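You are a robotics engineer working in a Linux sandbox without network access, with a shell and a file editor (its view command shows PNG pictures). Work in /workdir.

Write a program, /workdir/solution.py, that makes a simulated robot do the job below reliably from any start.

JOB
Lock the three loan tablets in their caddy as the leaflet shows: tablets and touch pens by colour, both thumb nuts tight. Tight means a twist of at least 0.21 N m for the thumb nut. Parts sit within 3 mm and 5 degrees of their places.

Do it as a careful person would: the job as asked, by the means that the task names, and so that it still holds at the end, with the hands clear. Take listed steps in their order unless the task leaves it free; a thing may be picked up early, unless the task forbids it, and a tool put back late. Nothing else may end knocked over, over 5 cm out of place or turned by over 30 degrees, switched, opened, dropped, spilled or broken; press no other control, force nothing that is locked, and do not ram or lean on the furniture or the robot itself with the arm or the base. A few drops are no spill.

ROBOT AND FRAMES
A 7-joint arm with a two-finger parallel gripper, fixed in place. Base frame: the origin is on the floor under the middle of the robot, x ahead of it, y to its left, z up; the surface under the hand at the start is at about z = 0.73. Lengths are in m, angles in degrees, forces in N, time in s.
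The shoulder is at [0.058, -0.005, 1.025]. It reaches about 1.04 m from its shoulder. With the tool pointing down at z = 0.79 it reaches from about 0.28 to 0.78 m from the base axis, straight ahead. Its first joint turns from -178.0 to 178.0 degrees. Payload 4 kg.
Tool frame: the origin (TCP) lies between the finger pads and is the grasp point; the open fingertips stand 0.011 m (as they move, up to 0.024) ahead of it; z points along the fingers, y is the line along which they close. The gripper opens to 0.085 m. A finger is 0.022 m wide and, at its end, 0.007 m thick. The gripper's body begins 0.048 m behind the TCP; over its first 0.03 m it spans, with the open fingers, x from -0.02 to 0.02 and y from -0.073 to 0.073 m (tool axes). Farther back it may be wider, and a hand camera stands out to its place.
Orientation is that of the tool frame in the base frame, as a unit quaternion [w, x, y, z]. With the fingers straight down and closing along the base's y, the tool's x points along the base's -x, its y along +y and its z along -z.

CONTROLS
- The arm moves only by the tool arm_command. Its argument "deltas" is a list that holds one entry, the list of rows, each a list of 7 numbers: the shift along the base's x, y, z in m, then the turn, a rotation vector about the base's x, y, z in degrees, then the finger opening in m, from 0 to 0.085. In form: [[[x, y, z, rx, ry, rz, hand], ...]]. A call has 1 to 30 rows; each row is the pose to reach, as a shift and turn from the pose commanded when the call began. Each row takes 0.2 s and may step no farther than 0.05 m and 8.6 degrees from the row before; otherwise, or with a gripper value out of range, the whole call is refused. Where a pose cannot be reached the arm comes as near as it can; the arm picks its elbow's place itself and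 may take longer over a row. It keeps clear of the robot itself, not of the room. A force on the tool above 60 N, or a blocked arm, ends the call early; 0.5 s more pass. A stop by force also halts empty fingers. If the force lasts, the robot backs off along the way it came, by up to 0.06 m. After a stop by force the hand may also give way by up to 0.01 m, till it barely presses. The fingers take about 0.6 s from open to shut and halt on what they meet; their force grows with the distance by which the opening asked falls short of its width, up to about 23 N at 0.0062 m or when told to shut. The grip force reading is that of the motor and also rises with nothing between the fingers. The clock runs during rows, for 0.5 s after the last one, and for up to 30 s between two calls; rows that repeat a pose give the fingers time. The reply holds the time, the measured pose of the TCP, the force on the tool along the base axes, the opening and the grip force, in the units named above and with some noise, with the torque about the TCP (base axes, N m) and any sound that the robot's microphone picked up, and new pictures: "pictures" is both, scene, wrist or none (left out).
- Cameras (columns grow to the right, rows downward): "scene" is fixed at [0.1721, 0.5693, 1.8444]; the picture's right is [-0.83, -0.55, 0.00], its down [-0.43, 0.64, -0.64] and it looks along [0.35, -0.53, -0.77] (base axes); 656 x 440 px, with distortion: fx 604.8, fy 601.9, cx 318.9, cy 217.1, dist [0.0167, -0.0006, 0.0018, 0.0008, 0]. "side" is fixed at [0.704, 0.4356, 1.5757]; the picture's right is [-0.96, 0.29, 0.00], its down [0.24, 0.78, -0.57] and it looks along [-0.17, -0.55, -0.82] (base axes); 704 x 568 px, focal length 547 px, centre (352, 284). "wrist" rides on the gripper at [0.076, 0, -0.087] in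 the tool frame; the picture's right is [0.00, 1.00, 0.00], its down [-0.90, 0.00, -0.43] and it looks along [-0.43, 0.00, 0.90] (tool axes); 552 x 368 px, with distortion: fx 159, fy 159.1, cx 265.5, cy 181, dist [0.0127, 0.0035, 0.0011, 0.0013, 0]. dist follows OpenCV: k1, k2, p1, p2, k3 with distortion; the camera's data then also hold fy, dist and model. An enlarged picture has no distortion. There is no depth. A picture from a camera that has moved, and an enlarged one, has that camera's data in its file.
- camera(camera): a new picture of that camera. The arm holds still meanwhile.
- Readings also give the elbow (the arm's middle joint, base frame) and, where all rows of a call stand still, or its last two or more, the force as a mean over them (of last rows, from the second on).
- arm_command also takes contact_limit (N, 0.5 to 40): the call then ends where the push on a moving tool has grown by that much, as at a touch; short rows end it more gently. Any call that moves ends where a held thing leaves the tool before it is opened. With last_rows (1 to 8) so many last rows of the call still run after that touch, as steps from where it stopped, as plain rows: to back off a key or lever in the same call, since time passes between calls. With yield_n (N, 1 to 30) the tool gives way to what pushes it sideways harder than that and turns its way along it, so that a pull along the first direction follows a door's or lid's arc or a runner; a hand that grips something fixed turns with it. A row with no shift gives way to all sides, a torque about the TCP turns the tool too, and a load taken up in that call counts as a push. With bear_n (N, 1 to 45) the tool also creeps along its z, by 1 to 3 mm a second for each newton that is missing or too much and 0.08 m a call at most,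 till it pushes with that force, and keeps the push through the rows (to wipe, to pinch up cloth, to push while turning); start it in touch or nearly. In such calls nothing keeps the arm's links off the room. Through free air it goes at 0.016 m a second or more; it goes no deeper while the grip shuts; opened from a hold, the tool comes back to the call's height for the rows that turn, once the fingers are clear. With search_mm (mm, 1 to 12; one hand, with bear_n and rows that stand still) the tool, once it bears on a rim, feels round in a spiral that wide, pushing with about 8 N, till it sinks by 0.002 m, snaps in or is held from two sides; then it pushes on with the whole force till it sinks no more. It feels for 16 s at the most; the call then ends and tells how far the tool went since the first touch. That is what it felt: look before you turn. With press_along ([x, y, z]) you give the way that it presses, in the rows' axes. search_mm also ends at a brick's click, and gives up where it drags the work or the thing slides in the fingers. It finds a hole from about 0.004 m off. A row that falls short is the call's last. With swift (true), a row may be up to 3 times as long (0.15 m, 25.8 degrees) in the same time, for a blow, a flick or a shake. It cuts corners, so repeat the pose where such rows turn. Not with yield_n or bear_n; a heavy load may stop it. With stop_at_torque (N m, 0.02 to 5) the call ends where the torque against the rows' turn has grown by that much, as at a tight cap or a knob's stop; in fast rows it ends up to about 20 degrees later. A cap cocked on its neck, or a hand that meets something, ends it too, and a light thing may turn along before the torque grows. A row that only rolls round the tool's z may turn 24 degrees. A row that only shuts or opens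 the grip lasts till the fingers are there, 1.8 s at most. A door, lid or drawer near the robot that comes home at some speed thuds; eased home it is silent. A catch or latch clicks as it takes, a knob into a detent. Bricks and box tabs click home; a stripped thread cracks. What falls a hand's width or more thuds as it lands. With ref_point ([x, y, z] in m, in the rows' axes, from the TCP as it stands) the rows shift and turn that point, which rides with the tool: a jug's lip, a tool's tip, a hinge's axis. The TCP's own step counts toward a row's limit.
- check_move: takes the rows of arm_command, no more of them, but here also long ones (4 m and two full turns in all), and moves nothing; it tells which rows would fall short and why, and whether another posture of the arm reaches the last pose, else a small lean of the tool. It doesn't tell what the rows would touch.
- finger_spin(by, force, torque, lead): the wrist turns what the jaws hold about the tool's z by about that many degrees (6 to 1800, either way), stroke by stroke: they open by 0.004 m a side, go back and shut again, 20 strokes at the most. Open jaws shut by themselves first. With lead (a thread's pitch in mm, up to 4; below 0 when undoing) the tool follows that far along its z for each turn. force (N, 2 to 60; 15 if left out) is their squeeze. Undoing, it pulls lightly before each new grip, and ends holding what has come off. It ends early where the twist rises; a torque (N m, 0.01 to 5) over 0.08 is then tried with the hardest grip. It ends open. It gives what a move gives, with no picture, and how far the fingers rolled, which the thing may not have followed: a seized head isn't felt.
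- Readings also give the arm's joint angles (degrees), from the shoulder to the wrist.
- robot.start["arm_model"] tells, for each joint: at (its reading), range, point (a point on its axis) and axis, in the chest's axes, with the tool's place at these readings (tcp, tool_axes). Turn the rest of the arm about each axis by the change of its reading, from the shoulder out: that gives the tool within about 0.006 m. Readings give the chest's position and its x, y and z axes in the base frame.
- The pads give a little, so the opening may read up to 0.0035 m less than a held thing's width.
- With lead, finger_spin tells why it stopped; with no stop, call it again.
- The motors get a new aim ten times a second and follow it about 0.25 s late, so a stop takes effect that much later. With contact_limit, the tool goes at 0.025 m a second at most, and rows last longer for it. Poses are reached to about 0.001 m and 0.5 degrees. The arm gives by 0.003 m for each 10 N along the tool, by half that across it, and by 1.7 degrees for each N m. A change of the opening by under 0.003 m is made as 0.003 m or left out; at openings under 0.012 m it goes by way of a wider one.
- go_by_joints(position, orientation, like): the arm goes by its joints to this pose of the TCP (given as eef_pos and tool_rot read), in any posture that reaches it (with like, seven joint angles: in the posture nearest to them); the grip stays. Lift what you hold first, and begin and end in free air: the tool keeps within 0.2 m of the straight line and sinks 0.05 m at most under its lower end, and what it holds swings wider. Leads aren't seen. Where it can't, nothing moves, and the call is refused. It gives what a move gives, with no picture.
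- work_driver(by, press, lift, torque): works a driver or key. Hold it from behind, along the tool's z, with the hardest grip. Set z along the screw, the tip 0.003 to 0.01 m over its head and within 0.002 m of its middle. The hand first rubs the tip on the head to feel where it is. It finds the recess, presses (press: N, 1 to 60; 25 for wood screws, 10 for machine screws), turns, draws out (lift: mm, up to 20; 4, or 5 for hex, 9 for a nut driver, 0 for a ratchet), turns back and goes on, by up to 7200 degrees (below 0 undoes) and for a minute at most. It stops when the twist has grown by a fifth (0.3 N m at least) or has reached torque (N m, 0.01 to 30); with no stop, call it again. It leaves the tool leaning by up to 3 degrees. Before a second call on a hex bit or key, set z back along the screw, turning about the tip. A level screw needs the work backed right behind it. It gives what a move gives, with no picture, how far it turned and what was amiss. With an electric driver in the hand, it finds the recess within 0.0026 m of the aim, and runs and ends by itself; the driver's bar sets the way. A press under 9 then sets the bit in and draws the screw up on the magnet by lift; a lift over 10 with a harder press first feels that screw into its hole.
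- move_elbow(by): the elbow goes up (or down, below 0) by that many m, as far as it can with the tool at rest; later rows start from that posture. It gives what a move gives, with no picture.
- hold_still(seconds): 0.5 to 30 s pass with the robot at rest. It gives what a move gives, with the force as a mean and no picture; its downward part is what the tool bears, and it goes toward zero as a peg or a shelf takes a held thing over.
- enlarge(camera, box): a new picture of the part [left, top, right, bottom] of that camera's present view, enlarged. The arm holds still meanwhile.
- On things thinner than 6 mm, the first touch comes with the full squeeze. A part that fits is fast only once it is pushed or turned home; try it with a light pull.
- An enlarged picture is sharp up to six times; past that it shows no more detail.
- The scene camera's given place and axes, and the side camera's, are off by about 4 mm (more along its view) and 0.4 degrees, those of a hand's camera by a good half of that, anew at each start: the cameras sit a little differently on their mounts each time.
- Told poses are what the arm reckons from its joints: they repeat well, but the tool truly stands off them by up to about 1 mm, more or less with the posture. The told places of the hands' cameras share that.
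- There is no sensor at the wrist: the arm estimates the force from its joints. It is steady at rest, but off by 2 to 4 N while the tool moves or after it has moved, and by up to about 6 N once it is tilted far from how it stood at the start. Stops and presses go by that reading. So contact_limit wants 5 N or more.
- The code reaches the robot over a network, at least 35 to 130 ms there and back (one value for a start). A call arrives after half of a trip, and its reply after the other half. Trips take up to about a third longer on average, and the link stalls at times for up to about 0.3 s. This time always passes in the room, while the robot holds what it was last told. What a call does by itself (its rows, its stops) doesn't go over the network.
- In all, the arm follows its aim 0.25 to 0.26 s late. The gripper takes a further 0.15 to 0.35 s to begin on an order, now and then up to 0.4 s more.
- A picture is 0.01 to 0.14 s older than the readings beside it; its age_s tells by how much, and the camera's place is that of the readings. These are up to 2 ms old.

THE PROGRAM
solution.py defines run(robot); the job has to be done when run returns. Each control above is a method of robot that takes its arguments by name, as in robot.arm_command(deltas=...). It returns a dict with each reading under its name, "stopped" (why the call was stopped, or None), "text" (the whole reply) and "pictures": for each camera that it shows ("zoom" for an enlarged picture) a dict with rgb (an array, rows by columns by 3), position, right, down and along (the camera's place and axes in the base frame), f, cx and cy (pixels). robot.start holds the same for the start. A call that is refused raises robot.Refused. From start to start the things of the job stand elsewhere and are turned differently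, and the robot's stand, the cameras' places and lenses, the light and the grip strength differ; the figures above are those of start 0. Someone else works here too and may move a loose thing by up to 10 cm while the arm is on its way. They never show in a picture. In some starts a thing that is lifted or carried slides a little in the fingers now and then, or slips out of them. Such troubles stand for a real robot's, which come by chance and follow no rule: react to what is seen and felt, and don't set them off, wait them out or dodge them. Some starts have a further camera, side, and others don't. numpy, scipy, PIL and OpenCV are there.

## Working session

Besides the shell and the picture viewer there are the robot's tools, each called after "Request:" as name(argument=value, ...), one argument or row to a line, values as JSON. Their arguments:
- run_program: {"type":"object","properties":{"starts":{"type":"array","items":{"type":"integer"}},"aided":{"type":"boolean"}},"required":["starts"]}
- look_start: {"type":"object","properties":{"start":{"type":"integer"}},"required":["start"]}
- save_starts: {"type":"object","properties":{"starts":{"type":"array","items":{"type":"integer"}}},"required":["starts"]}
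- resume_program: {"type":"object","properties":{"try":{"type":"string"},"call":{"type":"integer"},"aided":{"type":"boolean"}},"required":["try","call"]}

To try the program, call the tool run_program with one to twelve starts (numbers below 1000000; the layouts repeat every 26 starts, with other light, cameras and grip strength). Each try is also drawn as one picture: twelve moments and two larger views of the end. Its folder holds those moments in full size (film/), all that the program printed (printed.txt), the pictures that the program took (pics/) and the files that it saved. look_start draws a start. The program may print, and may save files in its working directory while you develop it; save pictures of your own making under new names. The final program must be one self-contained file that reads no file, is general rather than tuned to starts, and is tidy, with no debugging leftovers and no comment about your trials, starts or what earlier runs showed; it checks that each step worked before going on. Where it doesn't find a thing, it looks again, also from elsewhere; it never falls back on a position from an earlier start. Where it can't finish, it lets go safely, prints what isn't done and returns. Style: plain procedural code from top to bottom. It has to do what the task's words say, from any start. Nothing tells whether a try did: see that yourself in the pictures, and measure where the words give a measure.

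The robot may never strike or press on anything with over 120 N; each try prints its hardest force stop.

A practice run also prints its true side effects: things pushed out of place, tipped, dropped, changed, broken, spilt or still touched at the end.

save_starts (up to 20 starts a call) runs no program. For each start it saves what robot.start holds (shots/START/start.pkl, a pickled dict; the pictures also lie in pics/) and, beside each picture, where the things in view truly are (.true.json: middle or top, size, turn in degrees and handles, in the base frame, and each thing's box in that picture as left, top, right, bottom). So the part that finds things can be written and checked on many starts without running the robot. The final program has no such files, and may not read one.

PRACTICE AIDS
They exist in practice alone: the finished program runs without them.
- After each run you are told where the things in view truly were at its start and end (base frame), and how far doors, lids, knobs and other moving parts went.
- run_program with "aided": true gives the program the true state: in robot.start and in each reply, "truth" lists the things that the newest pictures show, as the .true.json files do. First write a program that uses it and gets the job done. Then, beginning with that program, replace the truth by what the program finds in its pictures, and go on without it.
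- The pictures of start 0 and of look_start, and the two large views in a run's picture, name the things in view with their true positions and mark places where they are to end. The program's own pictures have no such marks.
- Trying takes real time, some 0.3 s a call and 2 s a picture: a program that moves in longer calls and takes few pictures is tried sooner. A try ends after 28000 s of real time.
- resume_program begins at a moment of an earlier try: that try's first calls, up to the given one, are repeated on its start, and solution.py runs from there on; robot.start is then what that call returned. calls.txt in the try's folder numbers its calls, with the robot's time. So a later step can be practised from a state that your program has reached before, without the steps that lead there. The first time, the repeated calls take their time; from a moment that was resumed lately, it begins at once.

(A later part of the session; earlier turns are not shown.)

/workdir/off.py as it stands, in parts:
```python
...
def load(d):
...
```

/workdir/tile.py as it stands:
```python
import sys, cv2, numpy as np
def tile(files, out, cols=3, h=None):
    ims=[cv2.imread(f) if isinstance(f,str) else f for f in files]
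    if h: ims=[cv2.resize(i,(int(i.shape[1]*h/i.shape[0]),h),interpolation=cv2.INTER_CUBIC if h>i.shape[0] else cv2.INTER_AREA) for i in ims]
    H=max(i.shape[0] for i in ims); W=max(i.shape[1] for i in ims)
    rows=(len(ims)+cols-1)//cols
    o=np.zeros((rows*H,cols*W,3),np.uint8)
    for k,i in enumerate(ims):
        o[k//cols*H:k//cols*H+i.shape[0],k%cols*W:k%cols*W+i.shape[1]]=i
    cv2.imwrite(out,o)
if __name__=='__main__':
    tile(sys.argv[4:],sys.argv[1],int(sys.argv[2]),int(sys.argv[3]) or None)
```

View /workdir/pics/t.png

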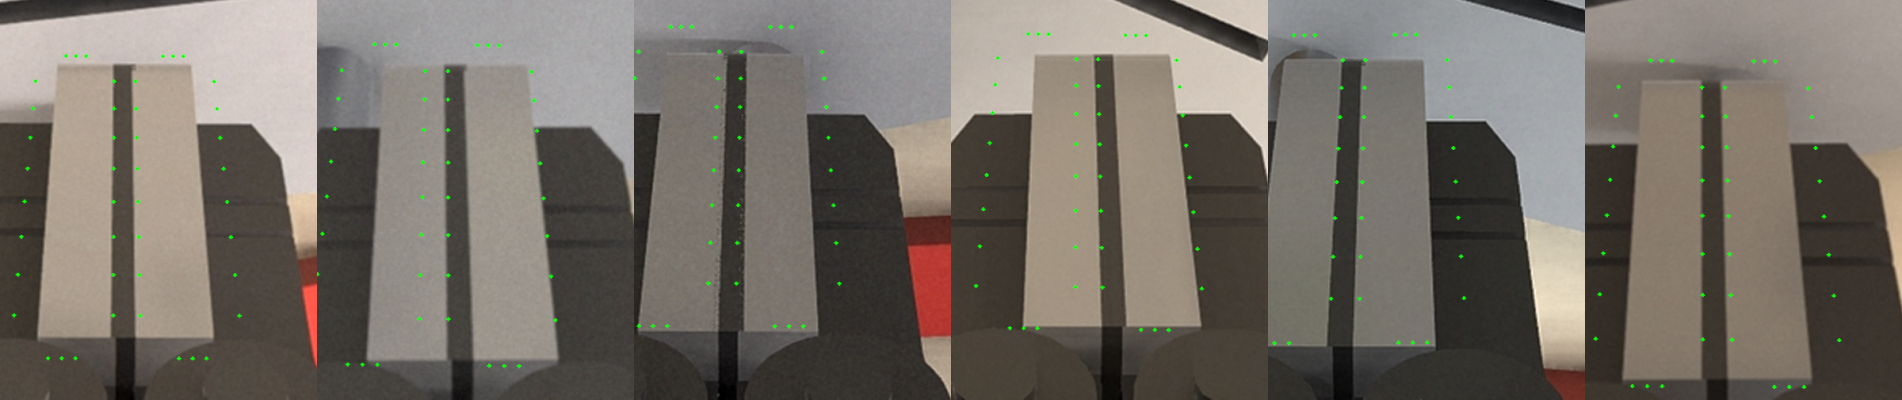

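```bash
cd /workdir && cat src/a_head.py src/b_solids.py
```

```text
"""Locks the three loan tablets in their caddy, in the leaflet's order.

Dividers, tablets, touch pens, sleeves, lock bar, thumb nuts: each part is found with the hand
camera, gripped in a way that keeps the hand clear of its neighbours, lowered into its place by
feel and checked in a picture.  Lengths are in metres, angles in degrees, poses are 4 x 4 matrices.
"""
from itertools import product
from types import SimpleNamespace as Record

import cv2
import numpy as np
from numpy.linalg import inv, norm
from scipy.optimize import least_squares
from scipy.spatial.transform import Rotation

# The robot.
SHOULDER = np.array([0.06, 0.0, 1.025])
UPPER_ARM, FOREARM, HAND = 0.4208, 0.3143, 0.3095
FINGERTIP = 0.0232                      # how far the nearly shut fingers end ahead of the TCP
PAD = 0.011                             # half the width of a finger
WIDE = 0.085
# A finger's outline: distance back from its tip, thickness, half width.
FINGER = np.array([[0.000, 0.007, 0.011], [0.010, 0.008, 0.011], [0.013, 0.013, 0.012],
                   [0.034, 0.015, 0.0135], [0.039, 0.023, 0.0195], [0.050, 0.031, 0.0195],
                   [0.088, 0.061, 0.0195], [0.104, 0.061, 0.0195]])

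# The table and the caddy.  The caddy's frame lies in the middle of its slots, on its top face,
# with x along the slots, away from the pen holes.
TABLE = 0.730
BASE_HEIGHT = 0.026
SLOT_DEPTH = 0.020
COLOUR_ROWS = {"pink": 0.04, "teal": 0.0, "yellow": -0.04}
DIVIDER_ROWS = (-0.06, 0.06, -0.02, 0.02)
PEN_HOLES = -0.128
POST_ROWS = (-0.088, 0.088)
POST_SHOULDER, POST_TOP = 0.084, 0.143
PITCH = 0.00125
CLEAR = TABLE + BASE_HEIGHT + POST_TOP + 0.022      # whatever is above this height passes over everything

# The rack.  Its frame lies on the table under the middle tablet, with y towards the dividers.
RACK_FLOOR = 0.004
RACK_TABLETS = (0.0325, 0.0, -0.0325)
RACK_DIVIDERS = (0.1457, 0.1187, 0.0917, 0.0647)
RACK_PENS = ((0.025, 0.2045), (0.065, 0.2045), (0.105, 0.2045))

# The parts.  A part's frame lies in the middle of its underside.  Each kind has its size, the turns
# that leave it alike, the finger opening to take it with, how deep and how far off its middle
# it may be gripped (best first), and how far it goes down after meeting its slot or post.
ANY_TURN = tuple(range(0, 360, 15))
DIVIDER = Record(name="divider", size=(0.160, 0.004, 0.085), turns=(0, 180), opening=0.012,
                 depths=(0.024, 0.017, 0.010), offsets=(0, -0.006, -0.012, -0.018), entry=SLOT_DEPTH)
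TABLET = Record(name="tablet", size=(0.213, 0.007, 0.138), turns=(0,), opening=0.016,
                depths=(0.028, 0.022, 0.017), offsets=(0,), entry=SLOT_DEPTH)
PEN = Record(name="touch pen", size=(0.009, 0.009, 0.110), turns=ANY_TURN, opening=0.020,
             depths=(0.028, 0.020, 0.013), offsets=(0,), entry=SLOT_DEPTH)
SLEEVE = Record(name="sleeve", size=(0.018, 0.018, 0.036), turns=ANY_TURN, opening=0.028,
                depths=(0.020, 0.014, 0.009), offsets=(0,), entry=0.059)
BAR = Record(name="lock bar", size=(0.204, 0.024, 0.012), turns=(0, 180), opening=0.034,
             depths=(0.0095,), offsets=(0, -0.01, 0.01, -0.02, 0.02, -0.03, 0.03), entry=0.023)
NUT = Record(name="thumb nut", size=(0.030, 0.030, 0.014), turns=ANY_TURN, opening=0.040,
             depths=(0.0115,), offsets=(0,), entry=0.004)

# Weights on linear red, green and blue that are higher inside an edge than outside it.
TONES = {"dark": (-0.33, -0.34, -0.33), "light": (0.33, 0.34, 0.33), "pink": (0.5, -1.0, 0.5),
         "teal": (-1.0, 0.6, 0.4), "yellow": (0.3, 0.7, -1.0), "red": (0.3, -1.0, -0.3),
         "brown": (0.0, -0.3, -0.7)}

# What the program knows about the robot and the room; run() fills it.
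world = Record()


class Setback(Exception):
    """A step did not work out; the message says what was seen or felt."""


# ------------------------------------------------------------------------------------------- poses

def pose(x=0.0, y=0.0, z=0.0, yaw=0.0, pitch=0.0, roll=0.0):
    matrix = np.eye(4)
    matrix[:3, :3] = Rotation.from_euler("ZYX", [yaw, pitch, roll], degrees=True).as_matrix()
    matrix[:3, 3] = x, y, z
    return matrix


def apply(frame, points):
    return np.asarray(points) @ frame[:3, :3].T + frame[:3, 3]


def shifted(frame, shift):
    moved = frame.copy()
    moved[:3, 3] += shift
    return moved


def raised(frame, height):
    return shifted(frame, [0, 0, height])


def wrap(angle):
    return (angle + 180) % 360 - 180


def heading(frame):
    """The turn of a frame about the vertical; for the tool, the side on which its camera is."""
    side = frame[:2, 1] * np.sign(frame[2, 2])
    return np.degrees(np.arctan2(-side[0], side[1]))


def bearing(point):
    return np.degrees(np.arctan2(point[1] - SHOULDER[1], point[0] - SHOULDER[0]))


def radius(point):
    return norm(point[:2] - SHOULDER[:2])


def direction(angle):
    return np.array([np.cos(np.radians(angle)), np.sin(np.radians(angle)), 0.0])


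def tool_down(yaw, tilt=0.0, lean=0.0):
    """The tool pointing down, tilted to point towards its camera's side and leaned across its jaws."""
    return pose(yaw=yaw, roll=lean) @ pose(pitch=-tilt, roll=180)


# ------------------------------------------------------------------------------------------ solids
# A solid is (frame, low corners, high corners): one or more boxes in one frame.

def gripper_boxes(opening, with_camera=True):
    """The gripper in the tool's frame, its fingers cut into slices."""
    tip = FINGERTIP - 1.7 * opening ** 2
    boxes = [(-0.02, -0.043, -0.08, 0.02, 0.043, -0.062), (-0.038, -0.045, -0.2, 0.038, 0.045, -0.08)]
    if with_camera:
        boxes.append((0.03, -0.03, -0.13, 0.1, 0.03, -0.075))
    for back in np.arange(0, FINGER[-1, 0], 0.004):
        thickness, half = (np.interp(back, FINGER[:, 0], FINGER[:, column]) for column in (1, 2))
        inner = opening / 2 * np.interp(back, (0.05, 0.09), (1, 0.3))
        boxes += [(-half, inner, tip - back - 0.004, half, inner + thickness, tip - back),
                  (-half, -inner - thickness, tip - back - 0.004, half, -inner, tip - back)]
    return np.array(boxes)[:, :3], np.array(boxes)[:, 3:]


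def gripper_points(opening):
    low, high = gripper_boxes(opening)
    shares = np.array([(x, y, 1) for x, y in product(np.linspace(0, 1, 3), np.linspace(0, 1, 7))])
    return (low[:, None] + shares * (high - low)[:, None]).reshape(-1, 3)


def block(frame, size):
    return frame, np.array(size) * [-0.5, -0.5, 0], np.array(size) * [0.5, 0.5, 1]


def furniture():
    """The rack, the pen holder, the shelf behind them and the two leaning leaflets."""
    if world.rack is None:
        return []
    return [(world.rack, [[-0.12, -0.051, 0], [0.005, 0.19, 0], [0.175, -1, 0]],
             [[0.12, 0.157, 0.024], [0.125, 0.22, 0.03], [0.45, 0.09, 0.08]]),
            (world.rack @ pose(0.18, 0, 0.08, pitch=25), [0, -1, 0], [0.15, 0.045, 0.36]),
            (world.rack @ pose(pitch=25), [0, 0.285, 0], [0.2, 0.7, 0.36])]


def caddy(base):
    """The base with its posts and the parts that are in it."""
    solids = [block(base @ pose(-0.014, 0, -BASE_HEIGHT), (0.264, 0.208, BASE_HEIGHT))]
    for row in POST_ROWS:
        solids += [block(base @ pose(0, row), (0.015, 0.015, POST_SHOULDER)), block(base @ pose(0, row), (0.008, 0.008, POST_TOP))]
    return solids + [block(base @ part.seat, part.kind.size) for part in world.parts if part.seated]


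def surroundings(but=None):
    """Everything known to stand in the room, except one part."""
    waiting = [part for part in world.parts if part is not but and not part.seated and part.pose is not None]
    return (furniture() + ([] if world.base is None else caddy(world.base))
            + [block(part.pose, part.kind.size) for part in waiting])


def clearance(points, solids):
    """The least distance from the points to the solids."""
    least = np.inf
    for frame, low, high in solids:
        local = apply(inv(frame), points)[:, None]
        outside = np.maximum(np.maximum(low - local, local - high), 0)
        least = min(least, (outside ** 2).sum(2).min())
    return np.sqrt(least)
```

```bash
cd /workdir && cat src/c_vision.py src/d_models.py
```

```text
# ---------------------------------------------------------------------------------------- pictures

# Where the hand camera sits on the tool by design; its axes are right, down and along.
CAMERA_MOUNT = pose(0.0757, 0, -0.0871, pitch=-25.47) @ pose(yaw=90)


def told_camera(picture):
    frame = np.eye(4)
    axes = np.array([picture["right"], picture["down"], picture["along"]]).T
    frame[:3, :3] = Rotation.from_matrix(axes).as_matrix()
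    frame[:3, 3] = picture["position"]
    return frame


def as_view(picture):
    """A picture in linear light, with its lens and the pose of the tool that took it."""
    tool = shifted(told_camera(picture) @ inv(CAMERA_MOUNT), -world.camera_bias)
    light = (np.asarray(picture["rgb"], np.float32) / 255) ** 2.2
    lens = np.array([[picture["f"], 0, picture["cx"]], [0, picture.get("fy", picture["f"]), picture["cy"]], [0, 0, 1]])
    return Record(light=cv2.GaussianBlur(light, (0, 0), 0.8), lens=lens, tool=tool, gap=world.gap)


def project(view, points, eye=None):
    local = apply(inv(view.tool @ (world.eye if eye is None else eye)), points) @ view.lens.T
    return local[:, :2] / np.maximum(local[:, 2:], 1e-3)


def take_view(points, margin=0.012):
    """An enlarged picture of the hand camera that shows these points and a margin around them."""
    size = np.array(world.picture_size)
    around = np.vstack([np.atleast_2d(points) + margin * direction(angle) for angle in (0, 90, 180, 270)])
    pixels = np.clip(project(Record(tool=world.tool, lens=world.lens), around), 0, size)
    low, high = pixels.min(0), pixels.max(0)
    half = size / 2 * np.clip(((high - low) / size).max(), 1 / 6, 0.9)
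    middle = np.clip((low + high) / 2, half + 1, size - half - 1)
    box = [int(value) for value in (*(middle - half), *(middle + half))]
    return as_view(world.robot.enlarge(camera="wrist", box=box)["pictures"]["zoom"])


def colour_maps(view):
    """For each colour of the job, how much each pixel looks like it; "dark" is a log brightness."""
    red, green, blue = np.log(view.light + 0.002).transpose(2, 0, 1)
    warm, cool = red - green, blue - green
    maps = {"pink": np.minimum(np.minimum(warm - 0.55, 1.7 - warm), cool + 0.02), "teal": -0.5 - warm,
            "yellow": np.minimum(-1.3 - cool, warm - 0.12), "red": np.minimum(warm - 1.4, 0.2 - cool)}
    maps = {name: np.clip(0.5 + value / 0.2, 0, 1) for name, value in maps.items()}
    maps["dark"] = -np.maximum(np.maximum(red, green), blue) / 1.5
    return maps


def colour_share(view, colour, points):
    columns, rows = project(view, points).astype(np.float32).T[:, None]
    return float(cv2.remap(colour_maps(view)[colour], columns, rows, cv2.INTER_LINEAR).mean())


def spot(view, patches, yaws, least):
    """Rough poses on the table, best first, of a thing made of patches that stand out in colour.

    A patch is (its possible colours, its middle on the thing, its length, its width)."""
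    step, maps = 0.002, colour_maps(view)
    camera = view.tool @ world.eye
    height, width = view.light.shape[:2]
    rays = np.array([[column, row, 1] for column in (0, width) for row in (0, height)]) @ (camera[:3, :3] @ inv(view.lens)).T
    corners = camera[:3, 3] + rays * ((TABLE - camera[2, 3]) / np.minimum(rays[:, 2], -0.3))[:, None]
    middle = corners.mean(0)
    half = int(min(norm(corners - middle, axis=1).max(), 0.5) / step)
    found = []
    for yaw in yaws:
        grid = pose(*middle[:2], world.table, yaw) @ pose(-half * step, -half * step)
        score = np.inf
        for colours, place, length, breadth in patches:
            plane = (inv(camera) @ grid @ pose(*place))[:3, [0, 1, 3]] * [step, step, 1]
            boxes = [tuple(2 * int((side + more) / step / 2) + 1 for side in (length, breadth))
                     for more in (-0.002, 0.002, 0.012)]
            best = -np.inf
            for colour in colours:
                top = cv2.warpPerspective(maps[colour], view.lens @ plane, (2 * half, 2 * half),
                                          flags=cv2.INTER_LINEAR | cv2.WARP_INVERSE_MAP, borderMode=cv2.BORDER_REPLICATE)
                core, inner, outer = (cv2.boxFilter(top, -1, box, normalize=False) for box in boxes)
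                areas = np.prod(boxes, axis=1)
                best = np.maximum(best, core / areas[0] - (outer - inner) / (areas[2] - areas[1]))
            score = np.minimum(score, best).astype(np.float32)
        peaks = (score > least) & (score == cv2.dilate(score, np.ones((11, 11))))
        found += [(score[row, column], grid @ pose(column * step, row * step)) for row, column in np.argwhere(peaks)]
    poses = []
    for _, frame in sorted(found, key=lambda item: -item[0]):
        if all(norm(frame[:3, 3] - other[:3, 3]) > 0.02 or abs(wrap(heading(frame) - heading(other))) > 30 for other in poses):
            poses.append(frame)
    return poses


# ------------------------------------------------------------------------------------ edge fitting
# An outline is an array with one row for each point of an edge: the point, the edge's direction,
# the direction out of the shape, and the tone.

def line(start, end, tone, spacing=0.004):
    """A level edge with its shape on the left."""
    start, end = np.array(start, float), np.array(end, float)
    along = (end - start) / norm(end - start)
    count = max(3, int(norm(end - start) / spacing))
    return np.array([[*(start + (end - start) * (index + 0.5) / count), *along, along[1], -along[0], 0, *TONES[tone]]
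                     for index in range(count)])


def strip(x, y, z, length, width, tone, corner=0.002):
    """The four edges of a level rectangle, short of its corners."""
    ahead, side, end = length / 2, width / 2, max(0.2 * width, width / 2 - corner)
    return np.vstack([line((x - ahead + corner, y - side, z), (x + ahead - corner, y - side, z), tone),
                      line((x + ahead - corner, y + side, z), (x - ahead + corner, y + side, z), tone),
                      line((x + ahead, y - end, z), (x + ahead, y + end, z), tone),
                      line((x - ahead, y + end, z), (x - ahead, y - end, z), tone)])


def circle(x, y, z, diameter, tone):
    return np.array([[*([x, y, z] + direction(angle) * diameter / 2), *direction(angle + 90), *direction(angle), *TONES[tone]]
                     for angle in range(0, 360, 10)])


def placed(frame, outline):
    turn = frame[:3, :3].T
    return np.hstack([apply(frame, outline[:, :3]), outline[:, 3:6] @ turn, outline[:, 6:9] @ turn, outline[:, 9:]])


def in_sight(view, points, solids):
    """Which of the points lie in the picture with none of the solids or the gripper before them."""
    pixels = project(view, points)
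    seen = ((pixels > 4) & (pixels < np.array(view.light.shape[1::-1]) - 5)).all(1)
    camera = (view.tool @ world.eye)[:3, 3]
    for frame, low, high in [*solids, (view.tool, *gripper_boxes(view.gap, with_camera=False))]:
        origin = apply(inv(frame), camera)
        rays = (apply(inv(frame), points) - origin + 1e-9)[:, None]
        first, second = (np.atleast_2d(low) - origin) / rays, (np.atleast_2d(high) - origin) / rays
        enter, leave = np.minimum(first, second).max(2), np.maximum(first, second).min(2)
        seen &= ~((enter < leave) & (enter > 0) & (enter < 0.985)).any(1)
    return seen


def find_edges(view, outline, reach):
    """For each point of an outline in the room, the sharpest edge of its tone within reach."""
    points = outline[:, :3]
    pixels = project(view, points)
    along, out = (project(view, points + 1e-4 * outline[:, part]) - pixels for part in (slice(3, 6), slice(6, 9)))
    across = along[:, ::-1] * [1, -1] / norm(along, axis=1)[:, None]
    scale = (across * out).sum(1) / 1e-4
    across, scale = across * np.sign(scale)[:, None], np.maximum(abs(scale), 200)
    offsets = np.linspace(-1, 1, 61) * (reach * scale[:, None] + 1.5)
    spacing = offsets[:, 1] - offsets[:, 0]
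    samples = (pixels[:, None] + offsets[..., None] * across[:, None]).astype(np.float32)
    colours = cv2.remap(view.light, samples[..., 0], samples[..., 1], cv2.INTER_CUBIC, borderMode=cv2.BORDER_REPLICATE)
    profile = (colours * outline[:, None, 9:]).sum(2)
    fall = cv2.GaussianBlur(-np.gradient(profile, axis=1) / spacing[:, None], (9, 1), 1.5)
    rows, peak = np.arange(len(points)), fall.argmax(1).clip(1, 59)
    before, top, after = (fall[rows, peak + shift] for shift in (-1, 0, 1))
    sharp = (top > 0.04 * (colours[rows, peak].mean(1) + 0.01)) & (top >= np.maximum(before, after))
    offset = offsets[rows, peak] + spacing * (before - after) / np.minimum(2 * (before - 2 * top + after), -1e-9)
    return Record(view=view, sharp=sharp, pixels=pixels + offset[:, None] * across, across=across / scale[:, None])


def misfit(edges, points, eye=None):
    """How far, in the room, each point lies beside the edge that was found for it."""
    return ((project(edges.view, points, eye) - edges.pixels) * edges.across).sum(1)[edges.sharp]


def nudge(change):
    return pose(*change[:3], yaw=change[5], pitch=change[4], roll=change[3])


def solve(misfits, spread, reach):
    """The change of parameters, each likely within its spread, that brings most misfits to nought."""
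    spread = np.array(spread, float)
    free = np.flatnonzero(spread)

    def change(values):
        return np.bincount(free, values, len(spread)) * spread

    def residuals(values):
        errors = misfits(change(values)) / (reach / 4)
        return np.concatenate([np.sign(errors) * np.sqrt(np.log1p(errors ** 2)), values])

    return change(least_squares(residuals, np.zeros(len(free)), max_nfev=15).x)


def fit(view, outline, frame, spread, solids=(), reach=0.004):
    """Moves a pose until its outline lies on the picture's edges; also gives the share that does.

    The spread tells how far the pose may be off along and about its own axes."""
    share = 0.0
    for scope in (reach, max(reach / 2, 0.002), 0.0015, 0.0008):
        visible = outline[in_sight(view, apply(frame, outline[:, :3]), solids)]
        if len(visible) < 12:
            return frame, 0.0
        edges = find_edges(view, placed(frame, visible), scope)
        frame = frame @ nudge(solve(lambda change: misfit(edges, apply(frame @ nudge(change), visible[:, :3])), spread, scope))
        share = (abs(misfit(edges, apply(frame, visible[:, :3]))) < 0.0005).sum() / len(visible)
    return frame, share


# ----------------------------------------------------------------------------- what things look like

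BASE_PATCHES = [((colour,), (PEN_HOLES, row, BASE_HEIGHT), 0.024, 0.024) for colour, row in COLOUR_ROWS.items()]
RACK_PATCHES = [(tuple(COLOUR_ROWS), (0, row, RACK_FLOOR + TABLET.size[2]), *TABLET.size[:2]) for row in RACK_TABLETS]


def base_outline():
    """The base's rim, its coloured rings and those of its slots and holes that are still empty."""
    outlines = [strip(-0.014, 0, 0, 0.264, 0.208, "brown")]
    outlines += [circle(PEN_HOLES, row, 0, 0.024, colour) for colour, row in COLOUR_ROWS.items()]
    for part in world.parts:
        x, y = part.seat[:2, 3]
        if part.kind is PEN and not part.seated:
            outlines.append(circle(x, y, 0, 0.010, "dark"))
        elif part.kind in (DIVIDER, TABLET) and not part.seated:
            play = 0.0008 if part.kind is DIVIDER else 0.0016
            outlines.append(strip(x, y, 0, part.kind.size[0] + play, part.kind.size[1] + play, "dark"))
    return np.vstack(outlines)


def rack_outline():
    """The rack's rim and the top edges of the dividers in it."""
    tops = [placed(pose(0, row, RACK_FLOOR), part_outline(DIVIDER)) for row in RACK_DIVIDERS]
    return np.vstack([strip(0, 0.053, 0.024, 0.24, 0.208, "brown"), *tops])


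def part_outline(kind, colour=None):
    """The edges of a part as seen from above."""
    length, width, height = kind.size
    if kind in (DIVIDER, TABLET):
        sides = strip(0, 0, height, length, width, colour or "light", corner=0.012)
        ends = abs(sides[:, 3]) < 0.5
        sides[ends, 0] -= 0.0005 * np.sign(sides[ends, 0])      # the top corners are rounded
        sides[ends, 2] -= 0.0055
        return np.vstack([sides, *[sides[ends]] * 3])
    if kind is PEN:
        return circle(0, 0, height - 0.0008, width, colour)
    if kind is SLEEVE:
        return np.vstack([circle(0, 0, height, width, "dark"), circle(0, 0, height, 0.009, "dark")])
    if kind is NUT:
        return circle(0, 0, height, 0.0294, "brown")
    return strip(0, 0, height, length, width, "red")


def finger_outline():
    """The grey flanks of the shut fingers, in the tool's frame."""
    flanks = [strip(0.005, side * 0.0042, 0, 0.0375, 0.0066, "light") for side in (-1, 1)]
    return placed(pose(PAD, pitch=90) @ pose(yaw=180), np.vstack(flanks))
```

```bash
cd /workdir && cat off.py t1.py t2.py; cat lib0.py e3.py
```

```text
import pickle,glob,sys,time
exec(''.join(open(f).read() for f in sorted(glob.glob('/workdir/src/[a-d]_*.py'))))
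from tile import tile
np.set_printoptions(precision=2,suppress=True,linewidth=200)
def load(d):
    L=pickle.load(open(d+'/log.pkl','rb')); T=L[0]['truth']
    w=L[0]['pics']['wrist']; world.camera_bias=(told_camera(w)@inv(CAMERA_MOUNT))[:3,3]-L[0]['r']['eef_pos']
    world.eye=CAMERA_MOUNT.copy(); world.table=TABLE; world.rack=world.base=None
    world.parts=[Record(kind=DIVIDER,seat=pose(0,r),seated=False,pose=None) for r in DIVIDER_ROWS]+[Record(kind=k,seat=pose(x,r),seated=False,pose=None) for r in COLOUR_ROWS.values() for k,x in ((TABLET,0),(PEN,PEN_HOLES))]
    V={}
    for l in L[1:]:
        world.gap=l['r']['finger_gap']; v=as_view(l['pic']); v.rgb=l['pic']['rgb']; v.eef=np.array(l['r']['eef_pos']); V.setdefault(l['tag'],[]).append(v)
    g=lambda n:[t for t in T if t['name']==n]
    b=g('caddy base')[0]; tb=pose(*b['centre'][:2],.756,b['yaw']+90)@pose(.014)
    tabs=g('loan tablet'); tr=pose(*np.mean([t['centre'] for t in tabs],0)[:2],.73,tabs[0]['yaw']+90)
    return V,g,tb,tr
def dif(a,b):
    d=inv(b)@a; return np.r_[d[:3,3]*1000,np.degrees(np.arctan2(d[1,0],d[0,0]))]
def draw(v,outline,frame,solids=(),k=2,col=(0,255,0)):
    im=cv2.resize(v.rgb[:,:,::-1],None,fx=k,fy=k,interpolation=cv2.INTER_CUBIC)
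    P=apply(frame,outline[:,:3]); s=in_sight(v,P,solids)
    for q,o in zip(project(v,P),s):
        if abs(q).max()<3000: cv2.circle(im,(int((k*q[0]+(k-1)/2)*8),int((k*q[1]+(k-1)/2)*8)),7,col if o else (0,0,255),-1,cv2.LINE_AA,3)
    return im
from off import *
for d in sorted(glob.glob('runs/019_*')):
    V,g,tb,tr=load(d); print(d,'bias',world.camera_bias*1000,'tool-eef',np.std([v.tool[:3,3]-v.eef for vs in V.values() for v in vs],0)*1000)
    for tag in ('survey-35','survey0','survey35','base0'):
        v=V[tag][0]; t=time.time(); c=spot(v,BASE_PATCHES,range(0,360,4),.3); t1=time.time()-t
        out=[]
        for f in c[:3]:
            f=raised(f,BASE_HEIGHT); f2,s=fit(v,base_outline(),f,(.01,.01,.003,0,0,3),reach=.006); out.append((dif(f,tb),dif(f2,tb),round(s,2)))
        print('  B',tag,len(c),round(t1,1),out)
    for tag in ('survey-35','survey0','survey35','rack0'):
        v=V[tag][0]; t=time.time(); c=spot(v,RACK_PATCHES,range(0,180,4),.25); t1=time.time()-t
        out=[]
        for f in c[:2]:
          for f in (f,f@pose(yaw=180)):
            if abs(dif(f,tr)[3])>90: continue
            f2,s=fit(v,rack_outline(),f,(.01,.01,.002,0,0,3),reach=.008); out.append((dif(f,tr),dif(f2,tr),round(s,2)))
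        print('  R',tag,len(c),round(t1,1),out)
from off import *
def calib(views,base,fview=None,w=1):
    outline=base_outline()
    for scope in (.004,.002,.0015,.0008,.0008):
        sights=[]
        for v in views:
            vis=outline[in_sight(v,apply(base,outline[:,:3]),caddy(base))]
            sights.append((find_edges(v,placed(base,vis),scope),vis[:,:3]))
        ch=solve(lambda c:np.concatenate([misfit(e,apply(base@nudge(c[:6]),p),world.eye@nudge(c[6:])) for e,p in sights]),[.005]*3+[.2,.2,1]+[.003]*3+[.3]*3,scope)
        base=base@nudge(ch[:6]); world.eye=world.eye@nudge(ch[6:])
    return base
ims=[]
if __name__=='__main__':
  for d in sorted(glob.glob('runs/019_*')):
    V,g,tb,tr=load(d); views=[V['base%d'%i][0] for i in range(4)]
    b,s=fit(views[0],base_outline(),tb,(.01,.01,.003,0,0,3),reach=.006)
    t=time.time(); b=calib(views,b); e=inv(CAMERA_MOUNT)@world.eye
    print(d,round(time.time()-t,1),dif(b,tb),Rotation.from_matrix(b[:3,:3]).as_euler('ZYX',degrees=True)[1:],'eye',e[:3,3]*1000,Rotation.from_matrix(e[:3,:3]).as_rotvec(degrees=True))
    for v in views+V['open']:
        b2,s=fit(v,base_outline(),b,(.003,.003,.001,0,0,1),caddy(b)); print('    ',dif(b2,b),round(s,2),end='')
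    v=V['shut'][0]; f,s=fit(v,finger_outline(),v.tool,(.002,.002,.002,0,0,0),reach=.0015) if 0 else (v.tool,0)
    print(); im=cv2.resize(v.rgb[:,:,::-1],None,fx=2,fy=2,interpolation=cv2.INTER_CUBIC)
    for q in project(v,apply(f,finger_outline()[:,:3])): cv2.circle(im,(int((2*q[0]+.5)*8),int((2*q[1]+.5)*8)),14,(0,255,0),-1,cv2.LINE_AA,3)
    ims.append(cv2.convertScaleAbs(im[240:,400:800],alpha=1.6))
    pickle.dump((world.eye,b),open(d+'/cal.pkl','wb'))
  tile(ims,'pics/t.png',6,400)
import numpy as np, cv2, pickle
from scipy.spatial.transform import Rotation as Rot
np.set_printoptions(precision=4, suppress=True, linewidth=160)
DOWN=np.diag([1.,-1,-1])
def rz(a): return Rot.from_euler('z',a,degrees=True).as_matrix()
def ry(a): return Rot.from_euler('y',a,degrees=True).as_matrix()
def rx(a): return Rot.from_euler('x',a,degrees=True).as_matrix()
def ori(yaw,tilt=0): return rz(yaw)@ry(-tilt)@DOWN
def quat(R): q=Rot.from_matrix(R).as_quat(); return [float(q[3]),*map(float,q[:3])]
class A: log=[]
def take(r):
    A.r=r; A.p=np.array(r['eef_pos']); q=r['tool_rot']; A.R=Rot.from_quat([q[1],q[2],q[3],q[0]]).as_matrix(); return r
def init(robot,g=0.085):
    A.robot=robot; take(robot.start); A.g=g
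    A.pics=dict(robot.start.get('pictures') or {})
    for c in ('wrist','side','scene'):
        if c not in A.pics:
            try: A.pics[c]=robot.camera(camera=c)['pictures'][c]
            except Exception as e: print('no',c)
def home():
    move(A.p*[1,1,0]+[0,0,1.1])
    az=np.degrees(np.arctan2(A.p[1],A.p[0]-.06))
    take(A.robot.go_by_joints(position=list(map(float,rz(az)@[0.4,0,1.1]+[.06,0,0])),orientation=quat(ori(az)),like=[az,15,0,85,0,80,0]))
def move(p=None,R=None,g=None,step=0.03,astep=7,hold=0,**kw):
    p=A.p if p is None else np.array(p,float); R=A.R if R is None else R
    if g is not None: A.g=g
    d=p-A.p; w=Rot.from_matrix(R@A.R.T).as_rotvec(degrees=True)
    n=int(max(1,np.ceil(np.linalg.norm(d)/step),np.ceil(np.linalg.norm(w)/astep)))
    k=int(np.ceil((n+hold)/30)); m=int(np.ceil(n/k))
    for j in range(k):
        rows=[[*(d/k*(i+1)/m),*(w/k*(i+1)/m),A.g] for i in range(m)]
        if j==k-1: rows+=[rows[-1]]*min(hold,30-m)
        r=take(A.robot.arm_command(deltas=[[list(map(float,x)) for x in rows]],**kw))
        if r['stopped']: print('STOP',r['stopped']); break
    return r
def show(tag=''):
    r=A.r; print(tag,'t',r['clock'],'p',A.p,'F',r['ft_force'],'T',r['ft_torque'],'gap',r['finger_gap'],r['finger_force'],'q',r['joint angles'])
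def proj(c,P):
    v=np.array(P)-c['position']; z=v@np.array(c['along'])
    return np.stack([c['cx']+c['f']*(v@np.array(c['right']))/z,c['cy']+c.get('fy',c['f'])*(v@np.array(c['down']))/z],-1)
def wcam():
    c=dict(A.pics['wrist'])
    c['position']=A.p+A.R@[.076,0,-.087]; c['right']=A.R@[0,1,0]; c['down']=A.R@[-.9026,0,-.4305]; c['along']=A.R@[-.4305,0,.9026]
    return c
def zoom(cam,P,size,tag=''):
    c=A.pics[cam] if cam!='wrist' else wcam()
    H,W=c['rgb'].shape[:2]
    u=proj(c,P); h=size*c['f']/((np.array(P)-c['position'])@np.array(c['along']))/2; w=h*W/H
    u=np.clip(u,10,[W-10,H-10])
    b=[max(0,u[0]-w),max(0,u[1]-h),min(W,u[0]+w),min(H,u[1]+h)]
    r=A.robot.enlarge(camera=cam,box=[int(x) for x in b])
    A.log.append(dict(tag=tag,cam=cam,pic=r['pictures']['zoom'],r=A.r,zr={k:v for k,v in r.items() if k!='pictures'}))
    return r['pictures']['zoom']
def dump(): pickle.dump(A.log,open('log.pkl','wb'))
def view(P,yaw,tilt,dist):
    R=ori(yaw,tilt); d=R@np.array([-.25,0,.968])
    move(np.array(P)-d*dist-R@[.076,0,-.087],R,hold=2)
def truth(name,r=None):
    return [t for t in (r or A.robot.start)['truth'] if t['name']==name]
def goto(p,R=None,g=None,n=2,**kw):
    R=A.R if R is None else R
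    move(p,R,g,hold=2,**kw)
    for i in range(n):
        e=np.linalg.norm(A.p-p)*1000; a=Rot.from_matrix(R@A.R.T).magnitude()*57.3
        if e<.15 and a<.15: break
        pass
        move(p,R,hold=2)
def tshow(*names):
    r=A.robot.camera(camera='side')
    for n in names: print('   ',n,[(t['centre'],t['yaw'],t['tilt']) for t in truth(n,r)])
def tv(*names,near=None,cam='side'):
    r=A.robot.camera(camera=cam)
    near=A.p if near is None else near
    for n in names:
        ts=sorted(truth(n,r),key=lambda t:np.linalg.norm(np.array(t['centre'])-near))[:1]
        print('     ',n,[(t['centre'],t['yaw'],t['tilt']) for t in ts])
def show(tag=''):
    r=A.r; print(tag,r['clock'],A.p,'F',r['ft_force'],'T',r['ft_torque'],'gap',r['finger_gap'],r['finger_force'])
def raw(rows,**kw):
    r=take(A.robot.arm_command(deltas=[[[*map(float,x),A.g] for x in rows]],**kw)); return r
def msg(r): print('   MSG',[l for l in r['text'].split('\n') if not any(l.startswith(k) for k in ('clock','eef','tool_rot','ft_','finger_','joint','elbow','chest'))])
def snap(tag,box=None):
    r=A.robot.camera(camera='wrist') if box is None else A.robot.enlarge(camera='wrist',box=[int(b) for b in box])
    pic=r['pictures']['wrist' if box is None else 'zoom']
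    A.log.append(dict(tag=tag,cam='wrist',pic=pic,r=A.r,truth=r.get('truth')))
def look(P,yaw,tilt,dist,size,tag,lean=0):
    R=ori(yaw,tilt); d=rz(yaw)@np.array([np.sin(np.radians(lean)),0,-np.cos(np.radians(lean))])
    move(np.array(P)-d*dist-R@[.076,0,-.087],R,hold=2,step=.045,astep=8)
    zoom('wrist',P,size,tag)
def azof(P): return np.degrees(np.arctan2(P[1],P[0]-.06))
def run(robot):
    init(robot)
    T=robot.start['truth']
    A.log.append(dict(tag='start',truth=T,pics=robot.start['pictures'],r={k:v for k,v in robot.start.items() if k!='pictures'}))
    home()
    for az in (-35,0,35):
        take(robot.go_by_joints(position=list(map(float,rz(az)@[0.42,0,1.17]+[.06,0,0])),orientation=quat(ori(az,25)),like=[az,15,0,85,0,80,0]))
        snap('survey%d'%az,[127,30,403,214])
    snap('wide')
    tabs=truth('loan tablet'); dv=truth('divider')
    c=np.mean([t['centre'] for t in dv],0); a=(tabs[0]['yaw']+180)%180-90
    look(c+[0,0,.04],a,25,.26,.26,'rack0',10)
    look(c+[0,0,.04],a,25,.22,.24,'rack1',30)
    p=np.mean([t['centre'] for t in truth('touch pen')],0)
    look(p+[0,0,.03],a,25,.2,.14,'pens',15)
    for n in ('spacer sleeve','thumb nut','lock bar'):
        for t in truth(n):
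            P=np.array(t['centre']); move(A.p*[1,1,0]+[0,0,1.03],step=.045)
            look(P,azof(P),25,.33,.28 if n=='lock bar' else .2,n,10)
    b=truth('caddy base')[0]; P=np.array(b['centre']); P[2]=.755; a=(b['yaw']+180)%180-90
    move(A.p*[1,1,0]+[0,0,1.08],step=.045)
    look(P,a,25,.36,.34,'base0',10)
    az=azof(P)
    look(P,az+70,5,.27,.3,'base1',-10)
    look(P,az,35,.27,.3,'base2',20)
    look(P,az-70,5,.27,.3,'base3',-10)
    snap('open',[173,150,357,273])
    move(g=0,hold=3); snap('shut',[220,170,312,231])
    dump()
```

```bash
cd /workdir && cat > t3.py <<'E'
from off import *
ims=[]
for d in sorted(glob.glob('runs/019_*'))[:6]:
    V,g,tb,tr=load(d); v=V['shut'][0]
    im=cv2.resize(v.rgb[:,:,::-1],None,fx=2,fy=2,interpolation=cv2.INTER_CUBIC)
    print(v.lens[0],v.lens[1],v.gap,v.rgb.shape)
    ims.append(cv2.convertScaleAbs(im[200:,330:830],alpha=1.8))
tile(ims,'pics/t.png',3,540)
E
python3 t3.py
```

```text
[955.1   0.  273.3] [  0.  955.1  69.5] 0.0 (372, 552, 3)
[955.1   0.  273.3] [  0.  955.1  69.5] 0.0 (372, 552, 3)
[955.1   0.  273.3] [  0.  955.1  69.5] 0.0 (372, 552, 3)
[955.1   0.  273.3] [  0.  955.1  69.5] 0.0 (372, 552, 3)
[955.1   0.  273.3] [  0.  955.1  69.5] 0.0 (372, 552, 3)
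[955.1   0.  273.3] [  0.  955.1  69.5] 0.0 (372, 552, 3)
```

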